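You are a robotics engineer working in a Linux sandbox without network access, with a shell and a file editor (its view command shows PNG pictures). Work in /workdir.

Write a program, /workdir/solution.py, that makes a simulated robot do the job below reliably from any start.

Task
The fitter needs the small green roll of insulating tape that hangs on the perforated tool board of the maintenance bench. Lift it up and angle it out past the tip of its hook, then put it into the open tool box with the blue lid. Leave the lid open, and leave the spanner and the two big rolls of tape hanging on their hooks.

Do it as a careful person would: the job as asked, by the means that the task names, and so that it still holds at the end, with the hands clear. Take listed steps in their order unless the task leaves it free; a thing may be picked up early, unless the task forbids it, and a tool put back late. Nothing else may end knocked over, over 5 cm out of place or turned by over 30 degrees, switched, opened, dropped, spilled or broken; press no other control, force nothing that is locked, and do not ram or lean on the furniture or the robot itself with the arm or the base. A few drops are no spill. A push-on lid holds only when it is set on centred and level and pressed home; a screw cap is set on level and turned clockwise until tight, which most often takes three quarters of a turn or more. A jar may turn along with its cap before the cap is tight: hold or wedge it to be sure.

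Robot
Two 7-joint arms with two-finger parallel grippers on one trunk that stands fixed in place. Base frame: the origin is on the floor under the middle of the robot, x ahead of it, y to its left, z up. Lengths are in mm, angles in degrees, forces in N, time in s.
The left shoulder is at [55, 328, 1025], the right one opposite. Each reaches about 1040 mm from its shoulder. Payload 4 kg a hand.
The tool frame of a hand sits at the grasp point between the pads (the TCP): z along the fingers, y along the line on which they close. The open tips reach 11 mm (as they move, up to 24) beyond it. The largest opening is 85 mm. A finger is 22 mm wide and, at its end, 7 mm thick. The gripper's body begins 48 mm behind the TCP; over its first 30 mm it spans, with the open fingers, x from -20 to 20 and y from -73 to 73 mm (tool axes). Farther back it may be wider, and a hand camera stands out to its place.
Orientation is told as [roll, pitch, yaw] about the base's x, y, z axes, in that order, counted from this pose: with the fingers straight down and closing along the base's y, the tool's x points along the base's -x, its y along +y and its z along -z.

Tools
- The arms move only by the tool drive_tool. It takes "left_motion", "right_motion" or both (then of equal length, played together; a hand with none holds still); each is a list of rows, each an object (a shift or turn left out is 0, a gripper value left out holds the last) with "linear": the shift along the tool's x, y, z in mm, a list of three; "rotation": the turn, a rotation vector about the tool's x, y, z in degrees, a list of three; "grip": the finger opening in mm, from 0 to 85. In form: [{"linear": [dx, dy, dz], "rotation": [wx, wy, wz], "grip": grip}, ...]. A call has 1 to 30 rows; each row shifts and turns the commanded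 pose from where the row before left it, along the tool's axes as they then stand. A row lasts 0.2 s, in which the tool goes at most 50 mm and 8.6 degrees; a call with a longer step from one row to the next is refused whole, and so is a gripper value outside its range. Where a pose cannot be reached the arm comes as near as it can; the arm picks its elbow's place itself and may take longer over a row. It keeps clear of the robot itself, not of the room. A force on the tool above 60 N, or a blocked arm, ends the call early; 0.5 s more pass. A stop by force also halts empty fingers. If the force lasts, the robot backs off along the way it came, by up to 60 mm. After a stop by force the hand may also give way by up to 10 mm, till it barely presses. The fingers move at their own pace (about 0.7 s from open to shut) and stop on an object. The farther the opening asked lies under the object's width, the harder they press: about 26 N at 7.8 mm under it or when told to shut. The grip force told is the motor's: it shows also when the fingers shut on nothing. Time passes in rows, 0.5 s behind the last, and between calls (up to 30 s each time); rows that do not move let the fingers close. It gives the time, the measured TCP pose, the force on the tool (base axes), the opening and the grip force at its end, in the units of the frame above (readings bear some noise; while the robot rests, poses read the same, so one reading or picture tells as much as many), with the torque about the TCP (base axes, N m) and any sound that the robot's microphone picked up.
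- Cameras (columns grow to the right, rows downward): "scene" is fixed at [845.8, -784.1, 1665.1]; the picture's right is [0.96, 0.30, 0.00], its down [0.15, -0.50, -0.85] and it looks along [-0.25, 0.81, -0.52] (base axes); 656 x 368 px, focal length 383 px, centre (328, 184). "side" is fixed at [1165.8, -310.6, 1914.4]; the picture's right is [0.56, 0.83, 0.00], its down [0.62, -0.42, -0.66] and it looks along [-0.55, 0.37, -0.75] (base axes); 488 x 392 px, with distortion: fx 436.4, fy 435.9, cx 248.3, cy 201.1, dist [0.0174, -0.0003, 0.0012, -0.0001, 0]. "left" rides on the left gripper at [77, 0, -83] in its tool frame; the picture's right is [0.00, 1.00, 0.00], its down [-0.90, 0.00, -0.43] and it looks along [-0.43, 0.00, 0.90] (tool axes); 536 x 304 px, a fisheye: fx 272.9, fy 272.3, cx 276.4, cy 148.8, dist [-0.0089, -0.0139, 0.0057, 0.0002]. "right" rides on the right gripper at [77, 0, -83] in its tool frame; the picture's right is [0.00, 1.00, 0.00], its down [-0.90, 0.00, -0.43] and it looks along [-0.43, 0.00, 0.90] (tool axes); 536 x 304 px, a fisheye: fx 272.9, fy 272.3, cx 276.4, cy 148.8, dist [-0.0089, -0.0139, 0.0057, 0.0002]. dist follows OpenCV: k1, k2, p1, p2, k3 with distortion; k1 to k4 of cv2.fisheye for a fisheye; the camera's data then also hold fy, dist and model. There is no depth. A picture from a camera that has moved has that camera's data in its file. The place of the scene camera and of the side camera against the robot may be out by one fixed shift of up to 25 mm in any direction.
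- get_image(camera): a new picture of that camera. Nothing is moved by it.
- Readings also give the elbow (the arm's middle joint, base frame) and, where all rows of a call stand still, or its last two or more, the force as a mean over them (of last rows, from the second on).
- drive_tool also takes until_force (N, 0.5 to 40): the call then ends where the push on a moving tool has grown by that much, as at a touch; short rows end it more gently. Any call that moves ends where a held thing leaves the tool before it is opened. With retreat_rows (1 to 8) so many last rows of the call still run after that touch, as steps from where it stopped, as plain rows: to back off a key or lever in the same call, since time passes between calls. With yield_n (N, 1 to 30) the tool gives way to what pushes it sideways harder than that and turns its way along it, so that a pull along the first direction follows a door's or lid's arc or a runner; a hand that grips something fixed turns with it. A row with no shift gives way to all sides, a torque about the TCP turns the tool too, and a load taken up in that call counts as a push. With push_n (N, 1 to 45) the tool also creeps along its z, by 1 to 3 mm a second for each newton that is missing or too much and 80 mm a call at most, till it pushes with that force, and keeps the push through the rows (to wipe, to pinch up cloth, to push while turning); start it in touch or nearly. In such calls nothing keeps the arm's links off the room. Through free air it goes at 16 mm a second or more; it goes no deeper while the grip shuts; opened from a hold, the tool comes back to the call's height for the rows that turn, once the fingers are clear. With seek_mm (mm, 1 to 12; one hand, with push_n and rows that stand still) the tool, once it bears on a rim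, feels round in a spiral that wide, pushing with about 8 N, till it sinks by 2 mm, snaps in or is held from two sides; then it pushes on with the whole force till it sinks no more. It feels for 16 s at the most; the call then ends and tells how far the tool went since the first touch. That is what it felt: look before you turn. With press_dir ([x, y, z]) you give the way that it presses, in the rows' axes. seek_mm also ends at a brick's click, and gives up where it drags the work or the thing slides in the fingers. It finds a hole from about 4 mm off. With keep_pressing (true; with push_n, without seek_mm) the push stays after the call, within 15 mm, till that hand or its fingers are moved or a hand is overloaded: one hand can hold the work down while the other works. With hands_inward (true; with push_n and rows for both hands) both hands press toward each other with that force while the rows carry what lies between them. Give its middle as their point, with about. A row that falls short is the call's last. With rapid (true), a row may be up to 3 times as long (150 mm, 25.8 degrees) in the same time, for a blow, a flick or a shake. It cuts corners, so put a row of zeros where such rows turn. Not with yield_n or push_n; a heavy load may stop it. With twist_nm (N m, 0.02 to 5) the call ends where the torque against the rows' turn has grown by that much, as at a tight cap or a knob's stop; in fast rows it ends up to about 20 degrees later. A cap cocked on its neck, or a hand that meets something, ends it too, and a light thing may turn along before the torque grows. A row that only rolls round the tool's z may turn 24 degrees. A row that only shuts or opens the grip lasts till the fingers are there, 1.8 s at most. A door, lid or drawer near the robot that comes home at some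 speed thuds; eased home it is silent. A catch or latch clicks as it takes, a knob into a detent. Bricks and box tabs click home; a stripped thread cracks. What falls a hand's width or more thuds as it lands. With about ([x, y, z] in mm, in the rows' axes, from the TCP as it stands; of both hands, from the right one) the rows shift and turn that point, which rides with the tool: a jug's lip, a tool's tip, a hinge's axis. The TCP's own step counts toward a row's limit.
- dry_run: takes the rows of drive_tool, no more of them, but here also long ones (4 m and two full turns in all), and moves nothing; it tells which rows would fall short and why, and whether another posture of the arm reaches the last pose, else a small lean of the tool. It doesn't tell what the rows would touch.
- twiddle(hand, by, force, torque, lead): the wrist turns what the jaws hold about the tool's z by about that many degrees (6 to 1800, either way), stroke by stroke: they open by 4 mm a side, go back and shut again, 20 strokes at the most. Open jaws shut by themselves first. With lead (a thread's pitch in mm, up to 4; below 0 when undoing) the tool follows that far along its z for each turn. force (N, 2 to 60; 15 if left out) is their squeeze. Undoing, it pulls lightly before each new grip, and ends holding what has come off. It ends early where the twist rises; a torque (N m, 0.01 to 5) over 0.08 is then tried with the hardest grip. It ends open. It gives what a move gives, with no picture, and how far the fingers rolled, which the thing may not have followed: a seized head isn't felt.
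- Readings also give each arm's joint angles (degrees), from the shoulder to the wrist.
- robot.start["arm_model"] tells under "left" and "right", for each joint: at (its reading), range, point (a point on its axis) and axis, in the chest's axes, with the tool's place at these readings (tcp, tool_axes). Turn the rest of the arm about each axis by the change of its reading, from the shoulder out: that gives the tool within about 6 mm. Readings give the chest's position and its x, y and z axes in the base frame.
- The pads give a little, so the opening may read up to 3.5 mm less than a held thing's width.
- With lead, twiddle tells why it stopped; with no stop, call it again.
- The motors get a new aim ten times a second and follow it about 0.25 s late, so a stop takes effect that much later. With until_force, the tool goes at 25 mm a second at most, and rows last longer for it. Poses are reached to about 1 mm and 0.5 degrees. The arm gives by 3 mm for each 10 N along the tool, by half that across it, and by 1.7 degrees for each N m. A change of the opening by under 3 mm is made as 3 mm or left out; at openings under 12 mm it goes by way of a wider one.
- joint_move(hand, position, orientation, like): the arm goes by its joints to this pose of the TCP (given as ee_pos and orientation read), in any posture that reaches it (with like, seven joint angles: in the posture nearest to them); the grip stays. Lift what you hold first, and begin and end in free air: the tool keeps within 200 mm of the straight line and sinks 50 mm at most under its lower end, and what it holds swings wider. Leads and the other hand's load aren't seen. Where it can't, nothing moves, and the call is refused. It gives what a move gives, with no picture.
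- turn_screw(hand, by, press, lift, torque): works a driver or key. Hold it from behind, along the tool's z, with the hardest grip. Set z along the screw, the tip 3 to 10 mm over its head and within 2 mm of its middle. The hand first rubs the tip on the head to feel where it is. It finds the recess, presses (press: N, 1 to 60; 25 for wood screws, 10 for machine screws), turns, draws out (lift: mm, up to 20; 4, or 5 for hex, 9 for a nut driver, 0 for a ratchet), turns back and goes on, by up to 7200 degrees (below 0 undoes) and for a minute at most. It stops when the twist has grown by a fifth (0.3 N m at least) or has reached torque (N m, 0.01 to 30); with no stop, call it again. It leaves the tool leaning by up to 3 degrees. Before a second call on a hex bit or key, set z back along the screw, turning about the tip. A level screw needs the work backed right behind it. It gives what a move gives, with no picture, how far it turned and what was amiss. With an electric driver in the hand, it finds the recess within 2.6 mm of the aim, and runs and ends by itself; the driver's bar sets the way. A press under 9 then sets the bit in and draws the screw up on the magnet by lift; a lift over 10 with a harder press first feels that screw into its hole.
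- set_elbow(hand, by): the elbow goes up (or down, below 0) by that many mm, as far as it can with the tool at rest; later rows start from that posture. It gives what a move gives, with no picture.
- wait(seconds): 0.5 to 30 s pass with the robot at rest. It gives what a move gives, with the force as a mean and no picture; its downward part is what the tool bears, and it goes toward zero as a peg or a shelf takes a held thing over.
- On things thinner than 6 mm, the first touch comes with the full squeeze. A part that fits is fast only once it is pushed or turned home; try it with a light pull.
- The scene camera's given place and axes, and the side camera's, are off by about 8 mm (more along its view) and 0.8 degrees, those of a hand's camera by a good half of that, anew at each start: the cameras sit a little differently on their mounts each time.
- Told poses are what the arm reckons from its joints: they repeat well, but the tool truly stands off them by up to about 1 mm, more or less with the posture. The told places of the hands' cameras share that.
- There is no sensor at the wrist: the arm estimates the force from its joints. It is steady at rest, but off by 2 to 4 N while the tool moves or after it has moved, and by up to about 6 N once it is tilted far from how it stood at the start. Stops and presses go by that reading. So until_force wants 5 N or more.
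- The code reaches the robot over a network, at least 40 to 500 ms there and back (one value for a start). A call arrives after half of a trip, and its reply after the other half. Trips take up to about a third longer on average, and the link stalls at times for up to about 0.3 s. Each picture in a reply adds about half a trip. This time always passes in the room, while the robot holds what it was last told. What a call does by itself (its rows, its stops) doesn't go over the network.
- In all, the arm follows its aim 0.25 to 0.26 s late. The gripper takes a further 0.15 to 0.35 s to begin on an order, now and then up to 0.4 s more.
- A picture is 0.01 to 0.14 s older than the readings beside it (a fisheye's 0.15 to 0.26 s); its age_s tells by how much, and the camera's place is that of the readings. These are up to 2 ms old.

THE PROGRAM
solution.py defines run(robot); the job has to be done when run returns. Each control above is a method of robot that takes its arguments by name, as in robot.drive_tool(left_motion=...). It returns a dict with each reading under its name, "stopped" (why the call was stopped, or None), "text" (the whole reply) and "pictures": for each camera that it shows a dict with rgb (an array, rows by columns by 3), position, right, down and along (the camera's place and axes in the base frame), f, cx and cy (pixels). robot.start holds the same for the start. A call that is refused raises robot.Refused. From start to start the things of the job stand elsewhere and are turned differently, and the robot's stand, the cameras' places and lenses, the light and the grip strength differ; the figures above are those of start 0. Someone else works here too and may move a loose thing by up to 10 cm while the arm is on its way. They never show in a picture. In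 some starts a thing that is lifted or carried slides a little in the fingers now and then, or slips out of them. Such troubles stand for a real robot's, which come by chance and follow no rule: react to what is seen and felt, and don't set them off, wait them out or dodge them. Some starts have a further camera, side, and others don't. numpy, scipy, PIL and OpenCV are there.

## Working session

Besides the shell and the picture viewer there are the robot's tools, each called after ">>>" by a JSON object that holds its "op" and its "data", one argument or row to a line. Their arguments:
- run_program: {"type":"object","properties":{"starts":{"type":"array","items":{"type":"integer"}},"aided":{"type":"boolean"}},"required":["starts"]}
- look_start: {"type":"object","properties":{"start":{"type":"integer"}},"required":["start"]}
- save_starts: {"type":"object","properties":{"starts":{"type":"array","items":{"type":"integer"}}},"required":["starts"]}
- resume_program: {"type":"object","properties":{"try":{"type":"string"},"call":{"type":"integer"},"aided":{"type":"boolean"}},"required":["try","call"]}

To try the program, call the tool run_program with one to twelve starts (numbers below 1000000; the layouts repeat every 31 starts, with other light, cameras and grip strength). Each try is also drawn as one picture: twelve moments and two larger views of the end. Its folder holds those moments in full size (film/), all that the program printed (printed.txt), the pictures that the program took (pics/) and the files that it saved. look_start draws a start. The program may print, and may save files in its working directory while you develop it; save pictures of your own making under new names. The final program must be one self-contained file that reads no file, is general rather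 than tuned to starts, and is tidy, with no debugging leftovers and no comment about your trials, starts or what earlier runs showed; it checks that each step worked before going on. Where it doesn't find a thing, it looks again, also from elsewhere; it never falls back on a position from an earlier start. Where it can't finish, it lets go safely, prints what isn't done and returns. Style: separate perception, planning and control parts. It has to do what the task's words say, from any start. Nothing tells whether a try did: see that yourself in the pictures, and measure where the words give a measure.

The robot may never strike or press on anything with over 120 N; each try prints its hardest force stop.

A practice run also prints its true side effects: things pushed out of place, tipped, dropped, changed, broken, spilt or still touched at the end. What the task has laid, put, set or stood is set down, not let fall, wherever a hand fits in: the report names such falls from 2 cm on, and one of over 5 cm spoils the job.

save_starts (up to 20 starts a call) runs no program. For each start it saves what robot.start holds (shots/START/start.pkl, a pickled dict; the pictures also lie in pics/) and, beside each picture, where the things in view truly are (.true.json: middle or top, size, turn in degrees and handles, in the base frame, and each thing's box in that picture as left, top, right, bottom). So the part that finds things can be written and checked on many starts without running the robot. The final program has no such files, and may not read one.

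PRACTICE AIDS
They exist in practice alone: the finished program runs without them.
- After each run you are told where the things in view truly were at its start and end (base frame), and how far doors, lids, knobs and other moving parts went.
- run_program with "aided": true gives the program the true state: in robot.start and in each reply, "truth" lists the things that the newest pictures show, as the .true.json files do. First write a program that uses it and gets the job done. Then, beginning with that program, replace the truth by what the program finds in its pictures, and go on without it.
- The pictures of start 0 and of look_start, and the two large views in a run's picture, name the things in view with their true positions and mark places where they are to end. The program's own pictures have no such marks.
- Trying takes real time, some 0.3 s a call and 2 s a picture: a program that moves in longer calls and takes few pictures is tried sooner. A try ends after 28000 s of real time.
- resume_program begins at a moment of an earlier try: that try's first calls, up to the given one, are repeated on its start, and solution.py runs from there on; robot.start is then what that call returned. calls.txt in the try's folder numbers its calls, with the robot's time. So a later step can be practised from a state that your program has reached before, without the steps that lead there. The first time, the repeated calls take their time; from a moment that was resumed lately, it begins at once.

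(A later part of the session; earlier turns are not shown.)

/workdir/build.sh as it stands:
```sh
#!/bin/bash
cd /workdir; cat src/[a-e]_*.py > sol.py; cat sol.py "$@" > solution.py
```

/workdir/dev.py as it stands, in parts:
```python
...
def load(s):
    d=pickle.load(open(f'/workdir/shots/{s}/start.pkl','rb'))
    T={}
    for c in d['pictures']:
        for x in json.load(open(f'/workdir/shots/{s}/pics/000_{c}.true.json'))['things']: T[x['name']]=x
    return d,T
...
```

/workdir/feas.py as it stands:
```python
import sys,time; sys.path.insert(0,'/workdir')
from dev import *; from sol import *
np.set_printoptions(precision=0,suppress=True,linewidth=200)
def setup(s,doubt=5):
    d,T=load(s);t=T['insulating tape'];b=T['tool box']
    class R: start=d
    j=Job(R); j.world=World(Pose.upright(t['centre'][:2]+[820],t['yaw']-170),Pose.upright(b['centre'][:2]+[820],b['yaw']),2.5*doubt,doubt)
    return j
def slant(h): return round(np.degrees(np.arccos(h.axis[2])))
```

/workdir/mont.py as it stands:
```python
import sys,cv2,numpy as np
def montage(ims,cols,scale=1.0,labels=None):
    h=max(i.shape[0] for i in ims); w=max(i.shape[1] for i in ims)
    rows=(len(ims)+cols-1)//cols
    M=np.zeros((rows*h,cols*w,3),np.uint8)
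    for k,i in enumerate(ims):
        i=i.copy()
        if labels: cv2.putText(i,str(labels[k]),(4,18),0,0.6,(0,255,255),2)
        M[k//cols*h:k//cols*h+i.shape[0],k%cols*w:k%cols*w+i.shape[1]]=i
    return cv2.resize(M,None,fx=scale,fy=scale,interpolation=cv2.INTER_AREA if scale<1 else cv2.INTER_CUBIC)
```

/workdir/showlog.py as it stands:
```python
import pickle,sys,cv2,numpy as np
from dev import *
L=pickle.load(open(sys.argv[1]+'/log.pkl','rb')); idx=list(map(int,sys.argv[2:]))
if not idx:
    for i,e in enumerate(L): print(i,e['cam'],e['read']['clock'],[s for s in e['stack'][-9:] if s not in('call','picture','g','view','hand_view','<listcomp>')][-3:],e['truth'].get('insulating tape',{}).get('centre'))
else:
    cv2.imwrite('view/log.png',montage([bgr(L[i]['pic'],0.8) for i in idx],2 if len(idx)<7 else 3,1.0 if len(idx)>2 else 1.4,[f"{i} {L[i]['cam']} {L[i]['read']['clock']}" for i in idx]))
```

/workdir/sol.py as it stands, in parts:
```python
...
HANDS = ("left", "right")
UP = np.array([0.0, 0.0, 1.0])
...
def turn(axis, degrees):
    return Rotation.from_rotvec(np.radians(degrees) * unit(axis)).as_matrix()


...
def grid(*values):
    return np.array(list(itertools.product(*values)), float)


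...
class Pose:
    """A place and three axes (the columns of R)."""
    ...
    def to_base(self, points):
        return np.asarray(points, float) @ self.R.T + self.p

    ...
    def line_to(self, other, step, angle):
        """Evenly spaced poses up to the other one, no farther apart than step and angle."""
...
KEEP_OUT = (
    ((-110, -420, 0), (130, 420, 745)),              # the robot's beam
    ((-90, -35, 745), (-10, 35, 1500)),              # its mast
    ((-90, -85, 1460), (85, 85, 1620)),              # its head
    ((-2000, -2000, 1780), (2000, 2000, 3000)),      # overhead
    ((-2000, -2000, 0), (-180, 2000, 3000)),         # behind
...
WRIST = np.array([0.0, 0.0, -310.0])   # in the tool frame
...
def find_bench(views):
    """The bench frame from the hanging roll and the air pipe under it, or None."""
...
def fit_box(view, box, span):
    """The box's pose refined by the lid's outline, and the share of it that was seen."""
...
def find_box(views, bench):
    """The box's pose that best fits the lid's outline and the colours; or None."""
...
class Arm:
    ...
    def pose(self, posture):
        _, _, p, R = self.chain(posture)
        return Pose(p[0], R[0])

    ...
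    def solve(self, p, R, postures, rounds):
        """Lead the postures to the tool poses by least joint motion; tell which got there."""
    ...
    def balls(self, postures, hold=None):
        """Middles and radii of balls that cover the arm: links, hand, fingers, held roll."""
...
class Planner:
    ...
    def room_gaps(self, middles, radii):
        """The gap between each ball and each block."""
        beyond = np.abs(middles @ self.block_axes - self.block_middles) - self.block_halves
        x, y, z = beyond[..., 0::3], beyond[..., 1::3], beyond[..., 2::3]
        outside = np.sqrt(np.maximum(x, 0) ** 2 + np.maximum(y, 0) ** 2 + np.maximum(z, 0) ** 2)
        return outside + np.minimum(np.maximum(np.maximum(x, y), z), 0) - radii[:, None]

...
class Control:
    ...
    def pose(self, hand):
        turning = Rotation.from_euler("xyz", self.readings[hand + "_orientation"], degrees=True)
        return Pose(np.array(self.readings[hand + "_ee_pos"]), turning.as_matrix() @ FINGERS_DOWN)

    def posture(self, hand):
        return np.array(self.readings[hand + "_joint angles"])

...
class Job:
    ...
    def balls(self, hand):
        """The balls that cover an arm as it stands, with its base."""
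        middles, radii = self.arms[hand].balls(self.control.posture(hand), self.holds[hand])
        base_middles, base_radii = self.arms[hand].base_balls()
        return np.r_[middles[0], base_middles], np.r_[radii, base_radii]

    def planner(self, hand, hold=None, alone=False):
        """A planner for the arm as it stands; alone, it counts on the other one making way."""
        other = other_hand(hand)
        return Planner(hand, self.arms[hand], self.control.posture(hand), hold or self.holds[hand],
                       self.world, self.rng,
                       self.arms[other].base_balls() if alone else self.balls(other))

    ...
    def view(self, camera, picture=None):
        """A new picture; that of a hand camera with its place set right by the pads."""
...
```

```bash
cd /workdir && tail -50 runs/014_start61/full.txt | cut -c1-220; echo; python3 showlog.py runs/014_start47 | tail -16; tail -32 runs/014_start47/full.txt | cut -c1-220; ls runs/014_start61 runs/014_start61/film
```

```text
   26.6 joint r [ 583.9  -44.4 1272.7] q [-48.  23. -86.  91.   1.  24.   0.] F [ 5.3 -0.6 -1.2] o 85.1  dq 2.6 gap 139  
   30.0 joint r [ 599.3   -5.9 1300.9] q [-42.  24. -82.  95. -11.   8. -50.] F [ 6.3  0.8 -1.4] o 85.1  dq 2.2 gap 137  
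hanging_roll err [ 2.2 -0.1 -0.6] yaw -0.5 shifts {'right': array([-0. , -4.4, -1.2])}
   34.3 joint r [ 586.6 -106.4 1229. ] q [-42.  10. -72.  91.  17.  34. -71.] F [ 4.6 -0.6 -0.7] o 85.1  dq 2.4 gap 191  
   36.8 joint r [ 550.7 -323.5 1309.5] q [-42.  -3. -65.  88.  51.  61. -96.] F [4.9 0.8 0.7] o 85.1  dq 1.8 gap 145  
inspect_box box err [-5.1  6.6] -0.5
   44.4 joint r [ 688.3  -94.8 1239.2] q [-28.  23. -65.  87.  48.  22. -93.] F [ 4.   0.9 -0.8] o 85.1  dq 1.0 gap 153  
   47.3 joint r [ 711.6   85.9 1220.1] q [-14.  49. -64.  86.  45. -16. -90.] F [ 7.2  1.6 -2. ] o 85.1  dq 1.5 gap 107  
box_has_moved False
hanging_roll err [ 0.4 -0.4 -0.2] yaw -0.5 shifts {'right': array([ 0.1, -4.3, -1. ])}
   51.2 drive r [ 744.5  146.5 1219.3] q [ -4.  53. -61.  74.  44. -12. -88.] F [ 8.1  0.1 -1.6] o 85.1  gap 88  
hanging_roll err [-0.4 -1.  -0.4] yaw -0.5 shifts {'right': array([ 0.1, -4. , -0.8])}
seize right gap 54 merit 129 slant 35 z [5.8 8.1 0. ] qend [ -8.  52. -80.  59.  50.  27. -76.]
   56.4 drive r [ 778.5  205.9 1221.8] q [  5.  60. -63.  58.  46.  -4. -86.] F [ 6.3  1.  -2.1] o 85.1  gap 28  
   58.4 drive r [ 779.4  206.  1221.5] q [  6.  60. -63.  58.  47.  -4. -86.] F [ 7.9  1.5 -2.2] o 60.0  gap 26  
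   63.9 drive r [ 777.8  144.4 1265.9] q [  3.  54. -73.  47.  46.  30. -71.] F [ 5.7  2.1 -1.8] o 60.0  gap 62  
   65.7 drive r [ 748.1   93.5 1265.8] q [ -8.  51. -78.  60.  45.  26. -73.] F [ 6.4  0.6 -1.6] o 60.0  gap 69  
box_has_moved False
inspect_hold c [-5.4  0.3 12. ] ax [-5.8  0.2  8.1] true [-5.2  0.2 12.4]
   71.6 joint r [ 863.8 -319.7 1024.3] q [-18.  56. -56.  50.  59.  56. -45.] F [2.2 0.  0.2] o 60.0  dq 3.3 gap 51  
box_has_moved False
   74.4 drive r [ 863.8 -319.6 1024.3] q [-18.  56. -56.  50.  59.  56. -45.] F [2.3 0.  0.6] o 84.8  gap 51  
   76.2 drive r [ 863.7 -319.6 1024.2] q [-18.  56. -56.  50.  59.  56. -45.] F [ 2.1 -0.1  0.5] o 48.0  gap 51  
Setback: the roll has slipped out of the fingers.
box_has_moved False
   81.3 joint r [ 779.2 -280.6 1044.1] q [-15.  53. -62.  49.  57.  76.  10.] F [ 3.3  1.1 -0.3] o 48.0  dq 3.1 gap 72  
   82.5 joint r [ 780.7 -291.3 1041.6] q [-14.  52. -61.  50.  59.  76.  16.] F [1.8 1.1 0.2] o 48.0  dq 2.9 gap 67  
inspect_loose_roll Roll(centre=array([ 867. , -318.5,  830.1]), axis=array([ 0.1, -0.1, -1. ]))
find_loose_roll Roll(centre=array([ 867. , -318.5,  830.1]), axis=array([ 0.1, -0.1, -1. ]))
box_has_moved False
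   87.5 joint r [ 791.5 -295.  1050.7] q [-12.  51. -56.  47.  57.  75.   9.] F [2.3 0.1 0.3] o 48.0  dq 3.5 gap 78  
   90.3 joint r [ 820.6 -304.3 1009.2] q [ -8.  57. -52.  38.  57.  76. -29.] F [2.  0.3 0.5] o 48.0  dq 0.6 gap 55  
   91.6 joint r [ 825.4 -306.2  993.4] q [ -7.  58. -47.  38.  53.  75. -38.] F [0.7 0.9 0.2] o 48.0  dq 3.1 gap 50  
   93.4 drive r [ 825.4 -305.9  993.6] q [ -7.  58. -47.  38.  53.  75. -38.] F [0.8 0.7 0.4] o 84.8  gap 50  
box_has_moved False
   97.5 drive r [ 846.3 -309.4  915.4] q [ -7.  64. -44.  40.  54.  67. -40.] F [1.7 1.4 0.5] o 84.8  gap 20  
seize right gap 18 merit 112 slant 24 z [ 3.9 -1.2 -9.1] qend [ -7.  59. -50.  37.  56.  76. -39.]
   102.5 drive r [ 861.9 -316.4  850.1] q [ -7.  70. -44.  38.  57.  63. -41.] F [ 2.4  0.2 -0.6] o 84.8  gap 12  
   104.4 drive r [ 861.8 -316.2  850. ] q [ -7.  70. -44.  38.  57.  63. -41.] F [ 2.5  0.1 -0.4] o 48.0  gap 13  
   106.2 drive r [ 861.8 -316.2  850. ] q [ -7.  70. -44.  38.  57.  63. -41.] F [ 2.4  0.2 -0.5] o 84.8  gap 13  
   109.9 drive r [ 822.6 -303.6  993. ] q [ -7.  58. -47.  38.  53.  75. -38.] F [ 2.5  0.9 -0.9] o 84.8  gap 47  
Setback: the fingers did not get hold of the roll: wrong width.
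box_has_moved False
   114.6 joint r [ 786.7 -255.5 1039.4] q [ -4.  51. -43.  43.  47.  76. -84.] F [1.2 0.8 0.1] o 84.8  dq 0.5 gap 73  
   116.1 joint r [ 767.7 -244.4 1037.1] q [ -2.  49. -39.  45.  43.  76. -96.] F [ 1.3  1.  -0.6] o 84.8  dq 3.2 gap 63  
   117.8 joint r [ 735.2 -230.6 1029.7] q [   0.   47.  -36.   49.   39.   78. -114.] F [2.1 0.5 0.1] o 84.8  dq 3.9 gap 56  
inspect_loose_roll Roll(centre=array([ 796.3, -271.4,  832.6]), axis=array([ 0.1,  0. , -1. ]))
find_loose_roll Roll(centre=array([ 796.3, -271.4,  832.6]), axis=array([ 0.1,  0. , -1. ]))
box_has_moved False
Done: the roll lies in the tool box.

8 scene 55.3 ['advance', 'deliver', 'box_has_moved'] [682.0, -258.0, 1009.0]
9 scene 59.0 ['advance', 'know_box', 'box_has_moved'] [682.0, -257.0, 833.0]
10 scene 59.0 ['do', 'advance', 'find_loose_roll'] [682.0, -257.0, 833.0]
11 left 59.0 ['do', 'advance', 'find_loose_roll'] [682.0, -257.0, 833.0]
12 right 59.0 ['do', 'advance', 'find_loose_roll'] [682.0, -257.0, 833.0]
13 right 62.8 ['find_loose_roll', 'inspect_loose_roll', 'look'] [682.0, -257.0, 833.0]
14 scene 62.8 ['lies_in_box', 'know_box', 'box_has_moved'] [682.0, -257.0, 833.0]
15 scene 72.2 ['take_up', 'go_for_roll', 'box_has_moved'] [682.0, -257.0, 833.0]
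16 right 73.7 ['do', 'advance', 'take_up'] [682.0, -257.0, 833.0]
17 right 77.1 ['do', 'advance', 'take_up'] [682.0, -257.0, 833.0]
18 scene 88.2 ['advance', 'know_box', 'box_has_moved'] [633.0, -199.0, 833.0]
19 scene 88.2 ['do', 'advance', 'find_loose_roll'] [633.0, -199.0, 833.0]
20 left 88.2 ['do', 'advance', 'find_loose_roll'] [633.0, -199.0, 833.0]
21 right 88.2 ['do', 'advance', 'find_loose_roll'] [633.0, -199.0, 833.0]
22 right 92.9 ['find_loose_roll', 'inspect_loose_roll', 'look'] [633.0, -199.0, 833.0]
23 scene 92.9 ['lies_in_box', 'know_box', 'box_has_moved'] [633.0, -199.0, 833.0]
box_has_moved False
inspect_hold c [-5.9  0.3 12.4] ax [-5.4  0.2  8.4] true [-6.1  0.5 14. ]
   51.1 joint r [ 756.7  -39.5 1117.1] q [ 42.  45.  65.  59. -75.  70. -21.] F [-1.5  1.7  1.6] o 60.0  dq 3.3 gap 104  
   53.3 joint r [ 711.5 -230.5 1051.2] q [ 42.  50.  77.  58. -49.  81. -41.] F [-0.9  2.2  2. ] o 60.0  dq 2.6 gap 74  
   55.3 joint r [ 681.7 -259.4 1024.5] q [ 43.  54.  78.  57. -39.  84. -47.] F [-1.6  0.5 -0.1] o 60.0  dq 3.6 gap 53  
box_has_moved False
   57.2 drive r [ 681.6 -259.5 1024.4] q [ 43.  54.  78.  57. -39.  84. -47.] F [-1.5  0.4  0.2] o 85.2  gap 53  
   59.0 drive r [ 681.6 -259.4 1024.4] q [ 43.  54.  78.  57. -39.  84. -47.] F [-1.6  0.4  0.3] o 48.0  gap 53  
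Setback: the roll has slipped out of the fingers.
box_has_moved False
   61.6 joint r [ 663.  -207.8 1013.7] q [ 45.  55.  75.  52. -38.  91. -61.] F [ 1.3 -0.7 -0.4] o 48.0  dq 2.9 gap 60  
inspect_loose_roll Roll(centre=array([ 684.6, -258.3,  836.8]), axis=array([-0., -0., -1.]))
find_loose_roll Roll(centre=array([ 684.6, -258.3,  836.8]), axis=array([-0., -0., -1.]))
box_has_moved False
   69.2 joint r [ 668.2 -223.7 1015.4] q [ 42.  54.  72.  54. -39.  90. -54.] F [-1.3  0.4  0. ] o 48.0  dq 0.4 gap 66  
   70.4 joint r [ 672.9 -240.9  996.4] q [ 39.  53.  69.  56. -40.  87. -44.] F [ 0.  -0.2  1.2] o 48.0  dq 0.6 gap 57  
   72.2 drive r [ 672.8 -240.1  996.9] q [ 39.  53.  69.  56. -40.  87. -44.] F [ 0.  -0.3  0.3] o 85.2  gap 57  
box_has_moved False
   76.0 drive r [ 678.6 -248.3  917.1] q [ 39.  58.  67.  64. -43.  77. -42.] F [-1.4  2.1  0.9] o 85.2  gap 29  
seize right gap 17 merit 122 slant 12 z [ 1.1 -1.7 -9.8] qend [ 39.  53.  69.  56. -40.  87. -44.]
   80.8 drive r [ 684.2 -256.1  848.2] q [ 39.  62.  64.  69. -46.  70. -39.] F [-0.4 -0.5  1.5] o 85.2  gap 11  
   82.6 drive r [ 684.2 -256.2  848.2] q [ 39.  62.  64.  69. -46.  70. -39.] F [-0.4 -0.6  1.4] o 48.0  gap 11  
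   84.4 drive r [ 684.2 -256.2  848.2] q [ 39.  62.  64.  69. -46.  70. -39.] F [-0.4 -0.6  1.4] o 85.2  gap 11  
   88.2 drive r [ 671.6 -239.4  997.8] q [ 39.  52.  68.  56. -39.  87. -45.] F [-0.3  0.1  1.5] o 85.2  gap 58  
Setback: the fingers did not get hold of the roll: wrong width.
box_has_moved False
   90.3 joint r [ 673.4 -224.5 1010.6] q [ 39.  51.  65.  55. -37.  86. -44.] F [0.  0.5 0.5] o 85.2  dq 1.7 gap 59  
   91.8 joint r [ 638.1 -165.7 1063.9] q [ 38.  44.  58.  50. -38.  95. -31.] F [1.4 0.  1.8] o 85.2  dq 3.2 gap 106  
inspect_loose_roll Roll(centre=array([ 636.1, -198.2,  836.2]), axis=array([-0.1,  0. , -1. ]))
find_loose_roll Roll(centre=array([ 636.1, -198.2,  836.2]), axis=array([-0.1,  0. , -1. ]))
box_has_moved False
Done: the roll lies in the tool box.
runs/014_start61:
calls.txt
film
film.png
full.txt
log.pkl
pics
printed.txt
solution.py

runs/014_start61/film:
00_0s.png
01_20s.png
02_34s.png
03_48s.png
04_58s.png
05_72s.png
06_76s.png
07_84s.png
08_94s.png
09_110s.png
10_110s.png
11_120s.png
```

```bash
cd /workdir && python3 showlog.py runs/014_start61 18 19 22 23 24 && cat runs/014_start61/calls.txt | tail -40 | cut -c1-200
```

```text
29 65.9 s get_image
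30 67.3 s wait
31 67.4 s get_image
32 71.6 s joint_move
33 71.7 s get_image
34 74.4 s drive_tool
35 76.2 s drive_tool
36 76.5 s get_image
37 76.8 s get_image
38 77.1 s get_image
39 77.4 s get_image
40 81.3 s joint_move
41 82.5 s joint_move
42 83.7 s wait
43 83.9 s get_image
44 84.3 s get_image
45 87.5 s joint_move
46 90.3 s joint_move
47 91.6 s joint_move
48 93.4 s drive_tool
49 93.6 s get_image
50 95.0 s wait
51 95.1 s get_image
52 97.5 s drive_tool
53 98.7 s wait
54 98.8 s get_image
55 102.5 s drive_tool
56 104.4 s drive_tool
57 106.2 s drive_tool
58 109.9 s drive_tool
59 110.1 s get_image
60 110.5 s get_image
61 110.8 s get_image
62 111.0 s get_image
63 114.6 s joint_move
64 116.1 s joint_move
65 117.8 s joint_move
66 119.0 s wait
67 119.2 s get_image
68 119.7 s get_image
```

```bash
cd /workdir && cat runs/014_start61/printed.txt | tail; cat > solution.py <<'EOF'
def run(robot):
    r = robot.get_image(camera="right")
    print([ (t['name'], t['centre']) for t in r.get('truth') or []])
    r = robot.get_image(camera="scene")
    print([ (t['name'], t['centre']) for t in r.get('truth') or []])
EOF
```

```text
Setback: the roll has slipped out of the fingers.
Setback: the fingers did not get hold of the roll: wrong width.
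Done: the roll lies in the tool box.
```

>>> {"op": "resume_program", "data": {
  "try": "014_start61",
  "call": 55,
  "aided": true
}}

```text
start 61: the program ran to its end; ended at 103 s after 2 calls; force stops 0; side effects: none; picture: runs/015_start61/film.png
truly, at the start (base frame, mm): insulating tape middle [782.0, 220.0, 1220.0], turned 170.0 degrees; tool box middle [823.0, -311.0, 881.0], turned -164.0 degrees; spanner middle [781.0, 240.0, 1330.0], turned -104.0 degrees
truly, at the end (base frame, mm): insulating tape middle [795.0, -271.0, 833.0], turned 89.0 degrees; tool box middle [823.0, -311.0, 882.0], turned -164.0 degrees; tool box lid middle [871.0, -479.0, 1037.0], turned to 105.0 degrees (shut 0.0, open 105.0); spanner middle [1188.0, -300.0, 824.0], turned 15.0 degrees; maintenance bench upper drawer middle [570.0, -238.0, 680.0], slid to 0.0 (shut 0.0, open 416.0); workshop cloth middle [1051.0, 3.0, 820.0], its own corners [[975.0, -119.0, 821.0], [1168.0, -77.0, 821.0], [1126.0, 118.0, 821.0], [933.0, 76.0, 821.0]], 100% lying open; maintenance bench second drawer middle [570.0, -238.0, 547.0], slid to -0.0 (shut 0.0, open 416.0); spanner middle [781.0, 240.0, 1330.0], turned -104.0 degrees
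truly, parts that move: tool box lid turns from 0 (shut) to 105 (open) degrees: 105 at the start, 105 to 105 on the way, 105 at the end; maintenance bench upper drawer slides from 0 (shut) to 416 (open) mm: 0 at the start, 0 to 0 on the way, 0 at the end; maintenance bench second drawer slides from 0 (shut) to 416 (open) mm: -0 at the start, -0 to -0 on the way, -0 at the end
[('insulating tape', [795.0, -271.0, 833.0]), ('tool box', [823.0, -311.0, 882.0]), ('tool box lid', [871.0, -479.0, 1037.0]), ('spanner', [1188.0, -300.0, 824.0]), ('maintenance bench upper drawer', [570.0, -238.0, 680.0]), ('workshop cloth', [1051.0, 3.0, 820.0]), ('maintenance bench second drawer', [570.0, -238.0, 547.0]), ('spanner', [781.0, 240.0, 1330.0])]
[('insulating tape', [795.0, -271.0, 833.0]), ('tool box', [823.0, -311.0, 882.0]), ('tool box lid', [871.0, -479.0, 1037.0]), ('spanner', [1188.0, -300.0, 824.0]), ('maintenance bench upper drawer', [570.0, -238.0, 680.0]), ('workshop cloth', [1051.0, 3.0, 820.0]), ('maintenance bench second drawer', [570.0, -238.0, 547.0]), ('spanner', [781.0, 240.0, 1330.0])]
```

```bash
cd /workdir && cat tsurvey.py dev.py; head -20 runs/014_start17/full.txt | cut -c1-200; python3 showlog.py runs/014_start17 | head
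```

```text
from feas import *
np.set_printoptions(precision=1,suppress=True)
def err(a,b): return 'None' if a is None else '(%.0f %.0f %.1f)'%(*b.to_local(a.p)[:2],wrapped(a.yaw-b.yaw))
def size(a,b): return 999 if a is None else np.linalg.norm(a.to_base(grid((-200,200),(-100,210),[0]))-b.to_base(grid((-200,200),(-100,210),[0])),axis=1).max()
S=[];t0=time.time()
for s in eval(sys.argv[1]):
    j=setup(s); w=j.world; V={c:j.view(c,p) for c,p in j.control.robot.start['pictures'].items()}; out='%2d'%s; e=[]
    for cams in [('scene','left','right')]+[('scene','side','left','right')]*('side' in V and len(sys.argv)>2):
        vs=[V[c] for c in cams]; b=find_bench(vs); x=b and find_box(vs,b); out+=' | '+err(b,w.bench)+err(x,w.box); e+=[999 if b is None else np.linalg.norm(b.p-w.bench.p),size(x,w.box)]
    S.append(e[:2])
    if max(e)>42 or 'side' not in V: print(out,'' if 'side' in V else 'NOSIDE',flush=True)
print(np.percentile(S,[50,90,100],axis=0).T,'%.0f s each'%((time.time()-t0)/len(S)))
import pickle,json,os,numpy as np,cv2
from mont import montage
def load(s):
    d=pickle.load(open(f'/workdir/shots/{s}/start.pkl','rb'))
    T={}
    for c in d['pictures']:
        for x in json.load(open(f'/workdir/shots/{s}/pics/000_{c}.true.json'))['things']: T[x['name']]=x
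    return d,T
def proj(p,X):
    X=np.atleast_2d(np.asarray(X,float))-p['position']
    x,y,z=X@np.asarray(p['right']),X@np.asarray(p['down']),X@np.asarray(p['along'])
    m=p.get('model'); fy=p.get('fy',p['f'])
    if m=='fisheye':
        r=np.hypot(x,y)+1e-9; t=np.arctan2(r,z); k=p['dist']
        td=t*(1+k[0]*t**2+k[1]*t**4+k[2]*t**6+k[3]*t**8); a,b=x/r*td,y/r*td
    else:
        z=np.where(z>1,z,np.nan)
        a,b=x/z,y/z
        if m:
            k=p['dist']; r2=a*a+b*b; g=1+k[0]*r2+k[1]*r2**2+k[4]*r2**3
            a,b=a*g+2*k[2]*a*b+k[3]*(r2+2*a*a), b*g+k[2]*(r2+2*b*b)+2*k[3]*a*b
    return np.c_[p['f']*a+p['cx'],fy*b+p['cy']]
def ray(p,uv):
    uv=np.atleast_2d(np.asarray(uv,float)); K=np.array([[p['f'],0,p['cx']],[0,p.get('fy',p['f']),p['cy']],[0,0,1]])
    m=p.get('model')
    if m=='fisheye': n=cv2.fisheye.undistortPoints(uv[:,None],K,np.asarray(p['dist']))[:,0]
    else: n=cv2.undistortPoints(uv[:,None],K,np.asarray(p.get('dist',np.zeros(5)),float))[:,0]
    d=n[:,:1]*p['right']+n[:,1:]*np.asarray(p['down'])+p['along']
    return d/np.linalg.norm(d,axis=1,keepdims=True)
def bgr(p,g=1.0):
    return (255*(p['rgb'][...,::-1]/255.)**g).astype(np.uint8)
def rz(a):
    a=np.radians(a);return np.array([[np.cos(a),-np.sin(a),0],[np.sin(a),np.cos(a),0],[0,0,1]])
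def bench(T):
    t=T['insulating tape']; return np.array(t['centre'][:2]+[0]),rz(t['yaw']-170)
def drawbox(im,p,lo,hi,o,R,sc,col):
    import itertools
    C=np.array(list(itertools.product(*zip(lo,hi))),float)
    for i in range(8):
        for j in range(i+1,8):
            if bin(i^j).count('1')==1:
                L=np.linspace(C[i],C[j],40)@R.T+o; q=proj(p,L); q=q[np.isfinite(q).all(1)&(np.abs(q)<3000).all(1)]
                if len(q)>1: cv2.polylines(im,[np.round((q+.5)*sc-.5).astype(np.int32)],False,col,1)
def tri(O,D):
    A=np.zeros((3,3));b=np.zeros(3)
    for o,d in zip(O,D):
        M=np.eye(3)-np.outer(d,d);A+=M;b+=M@o
    X=np.linalg.solve(A,b)
    return X,[np.linalg.norm(np.cross(X-o,d)) for o,d in zip(O,D)]
def boxframe(T):
    t=T['tool box']; return np.array(t['centre'][:2]+[820.]),rz(t['yaw'])
def lidframe(o,R):
    a=np.radians(75); return o+R@[0,106,124],R@np.array([[1,0,0],[0,np.cos(a),np.sin(a)],[0,np.sin(a),-np.cos(a)]]).T
NO SIDE
   5.1 drive r [ 373.1 -335.4 1168.9] q [-111.  -21.  -76.   82.  -21.  102. -149.] F [ 0.6 -0.5 -2. ] o 85.3    
   13.3 drive r [ 552.2 -335.1 1224.8] q [-111.  -20.  -77.   82.  -39.   72. -148.] F [ 2.4 -1.  -2. ] o 85.3    
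survey box err [-19.9 -48.2] -12.6
   20.2 joint l [ 387.3  356.  1142.5] q [ -99.  -20.  -88.   89.    3.   86. -127.] F [ 1.1  0.1 -2. ] o 85.3  dq 3.2 gap 22  
   21.9 joint l [ 437.   361.7 1199.5] q [ -93.  -24.  -92.   87.   20.   79. -116.] F [-0.3 -0.6 -1.1] o 85.3  dq 4.5 gap 24  
   26.3 joint l [ 504.8  293.6 1303. ] q [ -81.   -3. -120.   97.   71.   77.  -46.] F [-1.9  1.3  1.3] o 85.3  dq 7.0 gap 61  
   27.7 joint l [ 502.7  274.6 1309.1] q [ -76.    3. -123.  100.   77.   78.  -35.] F [-2.1  0.6 -1.1] o 85.3  dq 9.2 gap 60  
hanging_roll err [2.3 2.5 0.7] yaw 0.0 shifts {'right': array([ 3.1, -0.8, -6. ]), 'left': array([-2.9, -0.3, -0.8])}
   33.2 joint r [ 445.6 -193.3 1215.7] q [-99.  -6. -88.  83. -34.  86. -93.] F [ 1.6 -0.5 -1.3] o 85.3  dq 1.9 gap 78  
   36.6 joint r [ 296.5 -143.1 1242.4] q [ -84.   13. -103.   84.  -25.   97.  -43.] F [ 2.2  0.  -2.2] o 85.3  dq 1.9 gap 77  
inspect_box box err [ 1.1 -3.9] 0.5
   49.5 joint l [ 492.4  135.  1169. ] q [ -57.    6. -103.  102.   46.   53.   -6.] F [-1.4  1.1  0.8] o 85.3  dq 2.6 gap 67  
   52.1 joint l [ 475.7   -8.8 1172.2] q [-42.   7. -86. 103.  13.  26.  24.] F [-1.6  1.9  0. ] o 85.3  dq 0.3 gap 70  
   54.3 joint l [ 514.6  -67.  1252.7] q [-28.   9. -72. 106.  -1.  -1.  44.] F [-1.9 -0.1  1.4] o 85.3  dq 7.3 gap 58  
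   56.5 joint l [ 589.   -19.4 1308. ] q [-11.  10. -54. 108. -29. -27.  76.] F [-2.1  2.1  1.4] o 85.3  dq 3.7 gap 53  
   60.2 joint l [ 600.6  252.7 1256.1] q [ 15.  16. -30. 112. -72. -82. 133.] F [-1.9  2.2 -0.3] o 85.3  dq 0.3 gap 47  
   61.4 joint l [ 588.2  278.8 1247.4] q [ 16.  17. -29. 113. -75. -87. 138.] F [-1.5  0.2 -1.9] o 85.3  dq 1.2 gap 45  
   62.4 joint l [ 585.5  307.6 1219.2] q [ 16.  20. -27. 113. -78. -90. 140.] F [-4.8  1.1  0.5] o 85.3  dq 1.4 gap 44  
box_has_moved False
0 right 14.4 ['do', 'survey', 'vantages'] [682.0, 420.0, 1220.0]
1 scene 14.4 ['do', 'survey', 'vantages'] [682.0, 420.0, 1220.0]
2 left 28.9 ['advance', 'inspect_hook', 'look'] [682.0, 420.0, 1220.0]
3 right 37.8 ['know_box', 'inspect_box', 'look'] [682.0, 420.0, 1220.0]
4 scene 37.8 ['advance', 'know_box', 'inspect_box'] [682.0, 420.0, 1220.0]
5 scene 62.4 ['take_from_hook', 'go_for_roll', 'box_has_moved'] [682.0, 420.0, 1220.0]
6 left 64.0 ['do', 'advance', 'take_from_hook'] [682.0, 420.0, 1220.0]
7 left 67.5 ['do', 'advance', 'take_from_hook'] [682.0, 420.0, 1220.0]
8 scene 80.6 ['deliver', 'know_box', 'box_has_moved'] [641.0, 311.0, 1264.0]
9 left 82.2 ['advance', 'deliver', 'inspect_hold'] [641.0, 312.0, 1264.0]
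```

```bash
cd /workdir && ./build.sh && cat feas.py | head -50 && cat > tseen.py <<'EOF'
from feas import *
np.set_printoptions(precision=2,suppress=True)
def size(a,b): return 999 if a is None else np.linalg.norm(a.to_base(grid((-200,200),(-100,210),[0]))-b.to_base(grid((-200,200),(-100,210),[0])),axis=1).max()
for s in eval(sys.argv[1]):
    j=setup(s); w=j.world; V={c:j.view(c,p) for c,p in j.control.robot.start['pictures'].items()}
    vs=[V[c] for c in ('scene','left','right')]; b=find_bench(vs); x=b and find_box(vs,b)
    print(s, 'err %.0f'%size(x,w.box), np.array([fit_box(v,x,20)[1] for v in vs]) if x else '', '' if 'side' in V else 'NOSIDE',flush=True)
EOF
(OMP_NUM_THREADS=1 python3 tseen.py 'range(0,50)' > s0.txt & OMP_NUM_THREADS=1 python3 tseen.py 'range(50,100)' > s1.txt; wait); cat s0.txt s1.txt | sort -k3 -n -r | head -30; grep -c NOSIDE s0.txt s1.txt
```

```text
import sys,time; sys.path.insert(0,'/workdir')
from dev import *; from sol import *
np.set_printoptions(precision=0,suppress=True,linewidth=200)
def setup(s,doubt=5):
    d,T=load(s);t=T['insulating tape'];b=T['tool box']
    class R: start=d
    j=Job(R); j.world=World(Pose.upright(t['centre'][:2]+[820],t['yaw']-170),Pose.upright(b['centre'][:2]+[820],b['yaw']),2.5*doubt,doubt)
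    return j
def slant(h): return round(np.degrees(np.arccos(h.axis[2])))
61 err 999  
17 err 999  
73 err 45 [0.68 0.24 0.18] 
78 err 42 [0.79 0.   0.2 ] 
10 err 39 [1.   0.26 0.07] 
15 err 34 [0.81 0.24 0.21] 
12 err 34 [0.9  0.31 0.28] 
79 err 33 [0.74 0.19 0.01] 
64 err 33 [0.76 0.   0.  ] 
26 err 33 [0.74 0.18 0.01] 
1 err 33 [0.59 0.21 0.41] 
84 err 31 [0.82 0.06 0.  ] 
24 err 31 [1.   0.06 0.17] 
93 err 30 [0.81 0.23 0.04] 
54 err 30 [0.72 0.16 0.2 ] 
33 err 30 [0.97 0.   0.  ] 
7 err 29 [0.61 0.   0.41] 
49 err 29 [0.93 0.   0.  ] 
48 err 29 [0.77 0.04 0.03] 
38 err 29 [0.48 0.   0.29] 
50 err 28 [1.   0.05 0.  ] 
43 err 28 [0.75 0.31 0.29] 
45 err 27 [0.68 0.   0.  ] 
47 err 26 [0.81 0.   0.31] 
29 err 25 [1.   0.31 0.39] 
75 err 24 [0.87 0.23 0.3 ] 
46 err 24 [1.   0.25 0.24] 
11 err 24 [0.7  0.28 0.2 ] 
71 err 23 [0.74 0.   0.26] 
65 err 22 [0.93 0.29 0.38] 
s0.txt:0
s1.txt:0
```

```bash
cd /workdir && cat s0.txt s1.txt | tr -d '[]' | awk 'NF>4{m=$4; if($5>m)m=$5; if($6>m)m=$6; print m, $0}' | sort -n | head -20; cat > tv17.py <<'EOF'
from feas import *
import pickle
np.set_printoptions(precision=2,suppress=True)
def size(a,b): return 999 if a is None else np.linalg.norm(a.to_base(grid((-200,200),(-100,210),[0]))-b.to_base(grid((-200,200),(-100,210),[0])),axis=1).max()
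for s in (17,61):
    j=setup(s); w=j.world; L=pickle.load(open(f'runs/014_start{s}/log.pkl','rb'))
    j.control.readings=L[0]['read']
    vs=[j.view(e['cam'],e['pic']) for e in L[:2]]
    x=find_box(vs,w.bench); print(s,size(x,w.box),[fit_box(v,x,20)[1] for v in vs],[fit_box(v,w.box,20)[1] for v in vs])
EOF
OMP_NUM_THREADS=1 python3 tv17.py; python3 showlog.py runs/014_start17 0 1
```

```text
0.34 92 err 8 0.34 0.   0.05 
0.35 57 err 9 0.35 0.17 0.05 
0.48 32 err 10 0.48 0.22 0.4  
0.48 38 err 29 0.48 0.   0.29 
0.5 42 err 15 0.5  0.25 0.21 
0.54 80 err 17 0.54 0.   0.   
0.55 3 err 13 0.55 0.33 0.42 
0.55 88 err 10 0.55 0.19 0.   
0.56 19 err 15 0.56 0.04 0.   
0.57 81 err 6 0.57 0.   0.   
0.59 1 err 33 0.59 0.21 0.41 
0.59 9 err 8 0.59 0.   0.   
0.6 18 err 19 0.6 0.  0.  
0.61 7 err 29 0.61 0.   0.41 
0.62 58 err 15 0.62 0.   0.31 
0.63 16 err 16 0.63 0.   0.4  
0.67 14 err 18 0.67 0.   0.   
0.67 85 err 11 0.67 0.17 0.17 
0.68 45 err 27 0.68 0.   0.   
0.68 73 err 45 0.68 0.24 0.18 
17 100.36679962403858 [np.float64(0.0), np.float64(0.4195804195804196)] [np.float64(0.0), np.float64(0.4217687074829932)]
61 6.368791892426124 [np.float64(0.8391608391608392), np.float64(0.27702702702702703)] [np.float64(0.8391608391608392), np.float64(0.27702702702702703)]
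```

View /workdir/view/log.png

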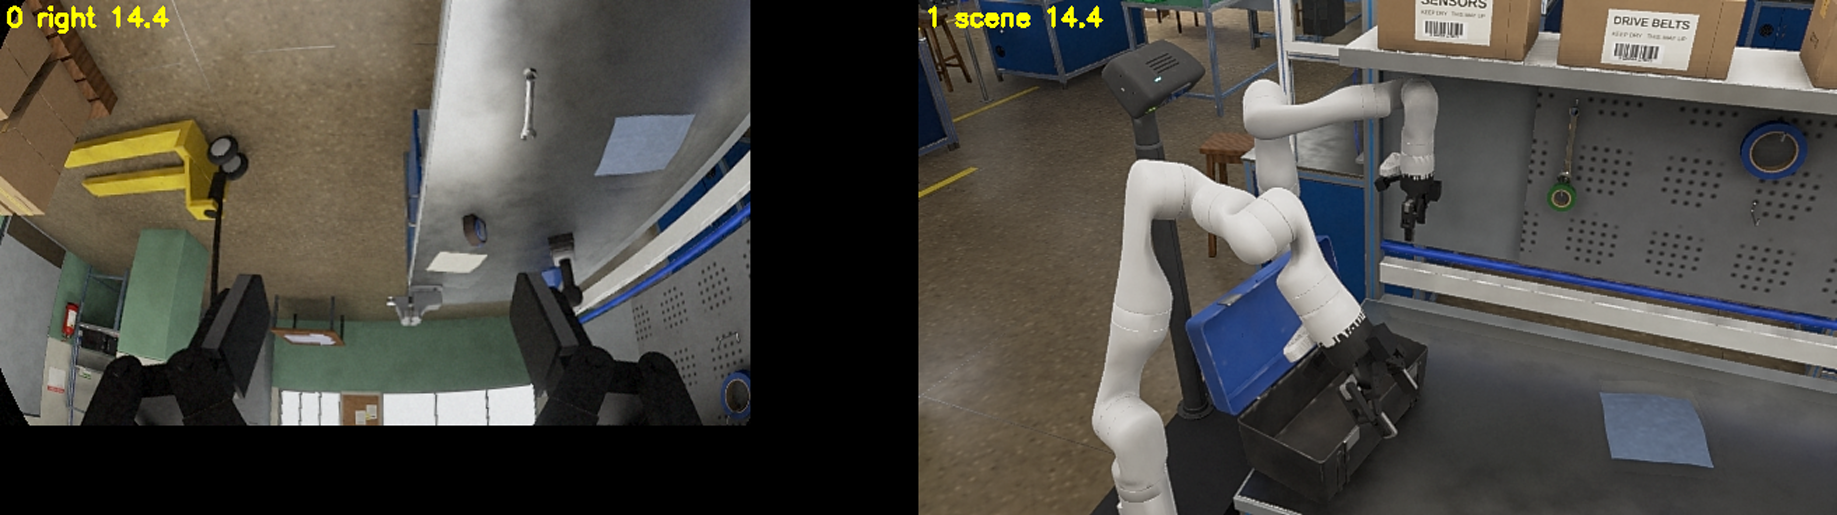

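```bash
cd /workdir && cat tlift.py; cat mock.py
```

```text
from feas import *
import pickle
rng=np.random.default_rng(int(sys.argv[1])); res=[]
for s in range(int(sys.argv[1]),31,2):
    j=setup(s,5); w=j.world; w.bench_doubt=5; out=[]
    a=w.bench.to_base([0,-110,0]); 
    for k in range(10):
        while True:
            c=a+rng.uniform()*(w.box.p-a)*0.8+np.r_[rng.normal(size=2)*70,9.5]; l=np.abs(w.box.to_local(c)[:2])-[200,100]
            if (l.max()>33 or l.max()<-37) and w.inside_bench(c)>10 and w.bench.to_local(c)[1]<5: break
        inb=l.max()<0; c[2]+=5*inb; roll=Roll(c,UP); R=[r for h in HANDS for r in j.planner(h,alone=True).lifting_routes(roll)]; R.sort(key=lambda r:-r.merit)
        res.append((inb,bool(R)))
        sg=lambda r:np.degrees(np.arctan2(-r.hold.axis[0],r.hold.axis[2]))
        out.append(('B' if inb else '')+('%.0f/%.0f'%(sg(R[0]),R[0].gap) if R else 'NONE bench%s box%s reach %.0f'%(w.bench.to_local(c)[:2],w.box.to_local(c)[:2],min(np.linalg.norm(c[:2]-j.arms[h].points[1,:2]) for h in HANDS))))
    print(s,'; '.join(out),flush=True)
res=np.array(res); print('box',res[res[:,0],1].mean(),'bench',res[~res[:,0],1].mean())
"""Kinematic mock: real planning and job logic, perception replaced by truth."""
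import sys,time,os; sys.path.insert(0,'/workdir')
from dev import load
import sol; from sol import *
np.set_printoptions(precision=0,suppress=True,linewidth=200)
class Refused(Exception): pass
class Mock:
    Refused=Refused
    def __init__(s,start,move=0,slips=0,seed=0,verbose=False):
        d,T=load(start); s.start=d; t,b=T['insulating tape'],T['tool box']; s.rng=np.random.default_rng(seed); s.verbose=verbose
        s.w=World(Pose.upright(t['centre'][:2]+[820],t['yaw']-170),Pose.upright(b['centre'][:2]+[820],b['yaw']))
        s.arms={h:Arm(d,h) for h in HANDS}; s.q={h:s.arms[h].rest.copy() for h in HANDS}; s.o=dict.fromkeys(HANDS,85.); s.roll=Roll(s.w.hook.p,s.w.hook.R[:,1]); s.held=None
        s.slips=slips; s.travel=0; s.carry=0; s.mingap=999; s.n=0; s.events=[]; s.start_gap={h:s.gap(h,s.q[h][None])[0] for h in HANDS}; s.left_home=dict.fromkeys(HANDS,False)
        while move:
            a=s.rng.uniform(0,7); box=Pose.upright(s.w.box.p+move*np.array([np.cos(a),np.sin(a),0])*s.rng.uniform(.4,1),s.w.box.yaw+s.rng.uniform(-12,12))
            c=np.r_[box.to_base(grid((-200,200),(-100,100),[0])),(box@LID).to_base(grid((-200,200),[208],[-55]))]
            old=s.w.box; s.w.box=box
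            if s.w.inside_bench(c[:4]).min()>-40 and s.w.bench.to_local(c)[:,1].max()<-60 and all(s.gap(h,s.q[h][None])[0]>min(10,s.start_gap[h]-1) for h in HANDS): break
            s.w.box=old; move*=0.99
    def gap(s,h,Q,work=False):
        o=other_hand(h); m,r=s.arms[o].balls(s.q[o]); P=Planner(h,s.arms[h],s.q[h],None,s.w,None,(m[0],r)); m,r=s.arms[h].balls(Q)
        room=P.room_gaps(m,r)
        if work: room[:,Arm.LINK_BALLS:,:2]=999
        return np.minimum(room.min((1,2)),P.ball_gap(m,r,*P.other_balls))
    def reply(s,stopped=None):
        r={'stopped':stopped,'clock':0}; s.n+=1
        for h in HANDS:
            p=s.arms[h].pose(s.q[h]); r.update({h+'_ee_pos':p.p,h+'_orientation':Rotation.from_matrix(p.R@FINGERS_DOWN).as_euler('xyz',degrees=True),h+'_joint angles':s.q[h],h+'_opening':s.o[h],h+'_wrist_force':np.zeros(3)})
        return r
    def moved(s,h,Q,work):
        g=s.gap(h,Q,work)
        if s.left_home[h]: s.mingap=min(s.mingap,g.min())
        else: s.mingap=min(s.mingap,999 if g.min()>s.start_gap[h]-3 else g.min())
        s.left_home[h]|=g[-1]>30
        L=np.linalg.norm(np.diff(s.arms[h].chain(Q)[2],axis=0),axis=1).sum(); s.travel+=Planner.distance(Q[1:],Q[:-1]).sum(); s.q[h]=Q[-1]
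        if s.verbose: print('   ',h[0],'work' if work else 'joint',s.arms[h].pose(Q[-1]).p,Q[-1],'gap %.0f'%g.min())
        if s.held and s.held[0]==h:
            s.carry+=L; p=s.arms[h].pose(Q[-1]); s.roll=Roll(p.to_base(s.held[1]),p.R@s.held[2])
            if s.slips and not work and s.rng.uniform()<0.5:
                s.slips-=1; s.held=None; s.o[h]=48
                while True:
                    c=np.r_[s.roll.centre[:2]+s.rng.normal(size=2)*70,829.5]; l=np.abs(s.w.box.to_local(c)[:2])-[200,100]
                    if (l.max()>35 or l.max()<-38) and s.w.inside_bench(c)>10 and s.w.bench.to_local(c)[1]<5: break
                a=s.rng.uniform(0,7); c[2]+=3.5*(l.max()<0)
                s.roll=Roll(c,UP) if s.rng.uniform()<0.8 else Roll(c+21.5*UP,np.array([np.cos(a),np.sin(a),0])); s.events.append('slip to bench %s box %s %s'%(s.w.bench.to_local(c)[:2],s.w.box.to_local(c)[:2],'flat' if s.roll.axis[2] else 'rim')); return 'left'
    def joint_move(s,hand,position,orientation,like): return s.reply(s.moved(hand,np.linspace(s.q[hand],like,30),False))
    def wait(s,seconds): return s.reply()
    def drive_tool(s,left_motion=None,right_motion=None,until_force=None):
        h='left' if left_motion else 'right'; arm=s.arms[h]; Q=[s.q[h]]; p=arm.pose(Q[0])
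        for row in left_motion or right_motion:
            if 'grip' in row:
                l=p.to_local(s.roll.centre); s.o[h]=row['grip']
                if row['grip']<60 and np.linalg.norm(l)<30: s.held=(h,l,p.R.T@s.roll.axis); s.o[h]=61
                elif s.held and s.held[0]==h: s.held=None; s.events.append('laid z=%.0f'%s.roll.centre[2]); s.roll=Roll(np.r_[s.roll.centre[:2],830],UP)
            if 'linear' in row:
                p=p@Pose(np.array(row['linear']),Rotation.from_rotvec(row['rotation'],degrees=True).as_matrix()); q,ok=arm.solve(p.p,p.R[None],[Q[-1]],10); Q.append(q[0])
                if not ok[0]: s.events.append('SHORT')
        if len(Q)>1: s.moved(h,np.array(Q),True)
        return s.reply()
def trial(start,**k):
    m=Mock(start,**k)
    class V:
        def __init__(s,job,c): s.camera=job.control.pose(c)@job.mounts[c] if c in HANDS else None
    Job.view=lambda j,c,p=None:j.last_views.__setitem__(c,V(j,c)) or V(j,c); Job.hand_view=lambda j,h:V(j,h)
    n=lambda s:np.r_[m.rng.normal(size=2)*s,0]
    sol.find_bench=lambda v:m.w.bench.shifted(n(12)); sol.find_box=lambda v,b:m.w.box.shifted(n(12)); sol.fit_box=lambda v,b,s:(m.w.box.shifted(n(2.5)),1); sol.moved_box=lambda v,b:None
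    sol.fit_roll=lambda v,near,reach,axis=None,axis_doubt=0:Roll(m.roll.centre+n(.7),m.roll.axis) if np.linalg.norm(m.roll.centre-near)<reach else None
    sol.loose_sightings=lambda v,w:[m.roll.centre+n(15)]
    sol.print=lambda x:(m.events.append(x),m.verbose and print(x))
    b=Job.begin; l=Job.lay; g=Job.go_for_roll
    def lay(j,r): m.events.append('lay %s gap %.0f tilt %.0f'%(r.hand[0],r.gap,np.degrees(np.arccos(min(1,abs(r.poses[0].R[2]@r.hold.axis)))))); return l(j,r)
    def go(j,f): r=g(j,f); m.events.append('take %s sl %.0f gap %.0f'%(r.hand[0],np.degrees(np.arccos(r.hold.axis[2])),r.gap)); return r
    Job.lay=lay; Job.go_for_roll=go; t=time.time()
    try: sol.run(m)
    finally: Job.lay=l; Job.go_for_roll=g
    ev=[e for i,e in enumerate(m.events) if e not in m.events[max(0,i-1):i] and not e.startswith(('laid','Done'))]
    print(start,k.get('seed',''),'OK ' if m.events[-1].startswith('Done') else 'FAIL','calls %d travel %.0f carry %.0f mingap %.0f %.0fs |'%(m.n,m.travel,m.carry,m.mingap,time.time()-t),'; '.join(ev),flush=True)
if __name__=='__main__':
    k=eval('dict(%s)'%sys.argv[1])
    for s in sys.argv[2:]: trial(int(s),**k)
```

```bash
cd /workdir && cat > tvant.py <<'EOF'
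from feas import *
for s in range(31):
    j=setup(s,0); pics=j.control.robot.start['pictures']; outlook=np.array(pics['scene']['position'])
    hand=min(HANDS,key=lambda h:np.linalg.norm(j.control.pose(h).p-outlook)); arm=j.arms[hand]
    home,shoulder=j.control.pose(hand),arm.points[1]; wrist,outward=home.to_base(WRIST)+40*UP-shoulder,np.sign(shoulder[1])
    P=j.planner(hand); q=j.control.posture(hand)[None]; at=home; out=[]
    def g(q):
        m,r=arm.balls(q); return P.room_gaps(m,r)[...,:7].min(), P.room_gaps(m,r)[...,7+len(KEEP_OUT):].min()
    out.append('%.0f/%.0f'%g(q))
    for pitch,yaw in ((0,0),(35,0),(35,25),(55,0),(55,-20)):
        aside=turn(UP,outward*yaw); R=aside@turn([0,1,0],-pitch)@home.R; goal=Pose(shoulder+aside@wrist-R@WRIST,R); G=[]
        for p in at.line_to(goal,20,4): q,ok=arm.solve(p.p,p.R[None],q,8); G.append(g(q))
        at=goal; out.append('%.0f/%.0f'%tuple(np.min(G,0)))
    print(s,hand,outlook,' '.join(out))
EOF
OMP_NUM_THREADS=1 python3 tvant.py
```

```text
0 right [ 846. -784. 1665.] 299/210 312/221 341/201 389/210 380/180 237/174
1 right [1037. -510. 1858.] 291/13 304/15 337/17 342/49 344/84 237/113
2 right [ 771. -756. 1747.] 268/266 270/275 273/269 274/275 277/270 197/216
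3 right [ 153. -710. 1651.] 292/59 305/60 337/36 351/49 352/91 277/100
4 right [ 876. -772. 1638.] 291/165 305/169 337/145 351/179 352/211 277/118
5 right [ 937. -592. 1856.] 292/98 302/101 306/49 308/55 315/99 237/106
6 right [1333. -518. 1705.] 291/183 304/196 310/203 324/219 313/196 197/139
7 right [ 783. -611. 2000.] 291/27 305/30 311/38 325/48 314/60 198/148
8 right [ 527. -591. 1878.] 259/347 257/353 257/294 265/295 262/316 153/323
9 right [1267.  -94. 1891.] 443/695 452/696 464/606 489/623 545/586 475/455
10 right [ 664. -658. 1902.] 292/152 302/157 306/119 308/137 316/170 237/114
11 right [1145. -564. 1721.] 291/95 305/106 337/40 342/57 344/119 237/112
12 right [1533. -733. 1824.] 292/81 305/85 337/93 357/166 357/197 238/104
13 right [1086. -637. 1800.] 291/52 305/57 337/58 342/138 344/166 237/100
14 right [1166. -524. 1773.] 291/314 305/322 311/286 324/290 314/310 197/274
15 right [   1. -846. 1876.] 292/115 305/124 337/57 343/62 345/101 237/120
16 right [  984. -1045.  1865.] 212/11 204/17 203/30 218/48 206/60 75/164
17 right [  791. -1022.  1902.] 276/56 276/57 277/60 276/61 277/66 280/66
18 right [1173. -472. 1835.] 291/335 305/342 337/291 350/294 352/315 276/306
19 right [1038. -427. 1932.] 292/330 305/337 338/288 351/288 352/310 276/315
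20 right [1381. -308. 1698.] 291/207 305/210 325/171 320/189 321/207 277/127
21 left [1318. -150. 1724.] -13/79 -13/83 -28/89 -68/163 -67/190 -21/104
22 right [ 189. -709. 1663.] 259/386 257/392 258/316 265/319 262/332 154/357
23 right [1162. -335. 1931.] 291/176 305/189 337/86 351/77 352/83 277/131
24 right [ 883. -566. 1840.] 291/215 305/226 325/240 320/270 321/300 277/151
25 right [ -17. -747. 2029.] 271/6 264/7 263/15 277/49 266/78 154/119
26 right [ 742. -809. 1677.] 291/301 304/305 337/182 343/182 345/169 237/184
27 right [1252. -383. 1717.] 268/102 269/112 273/56 274/59 276/106 197/114
28 right [1215. -193. 1863.] 291/238 297/247 297/260 294/273 295/274 301/183
29 right [ 984. -662. 2187.] 259/123 257/126 257/60 265/65 262/111 153/112
30 right [ 666. -739. 1826.] 268/279 269/287 273/184 274/154 276/150 197/202
```

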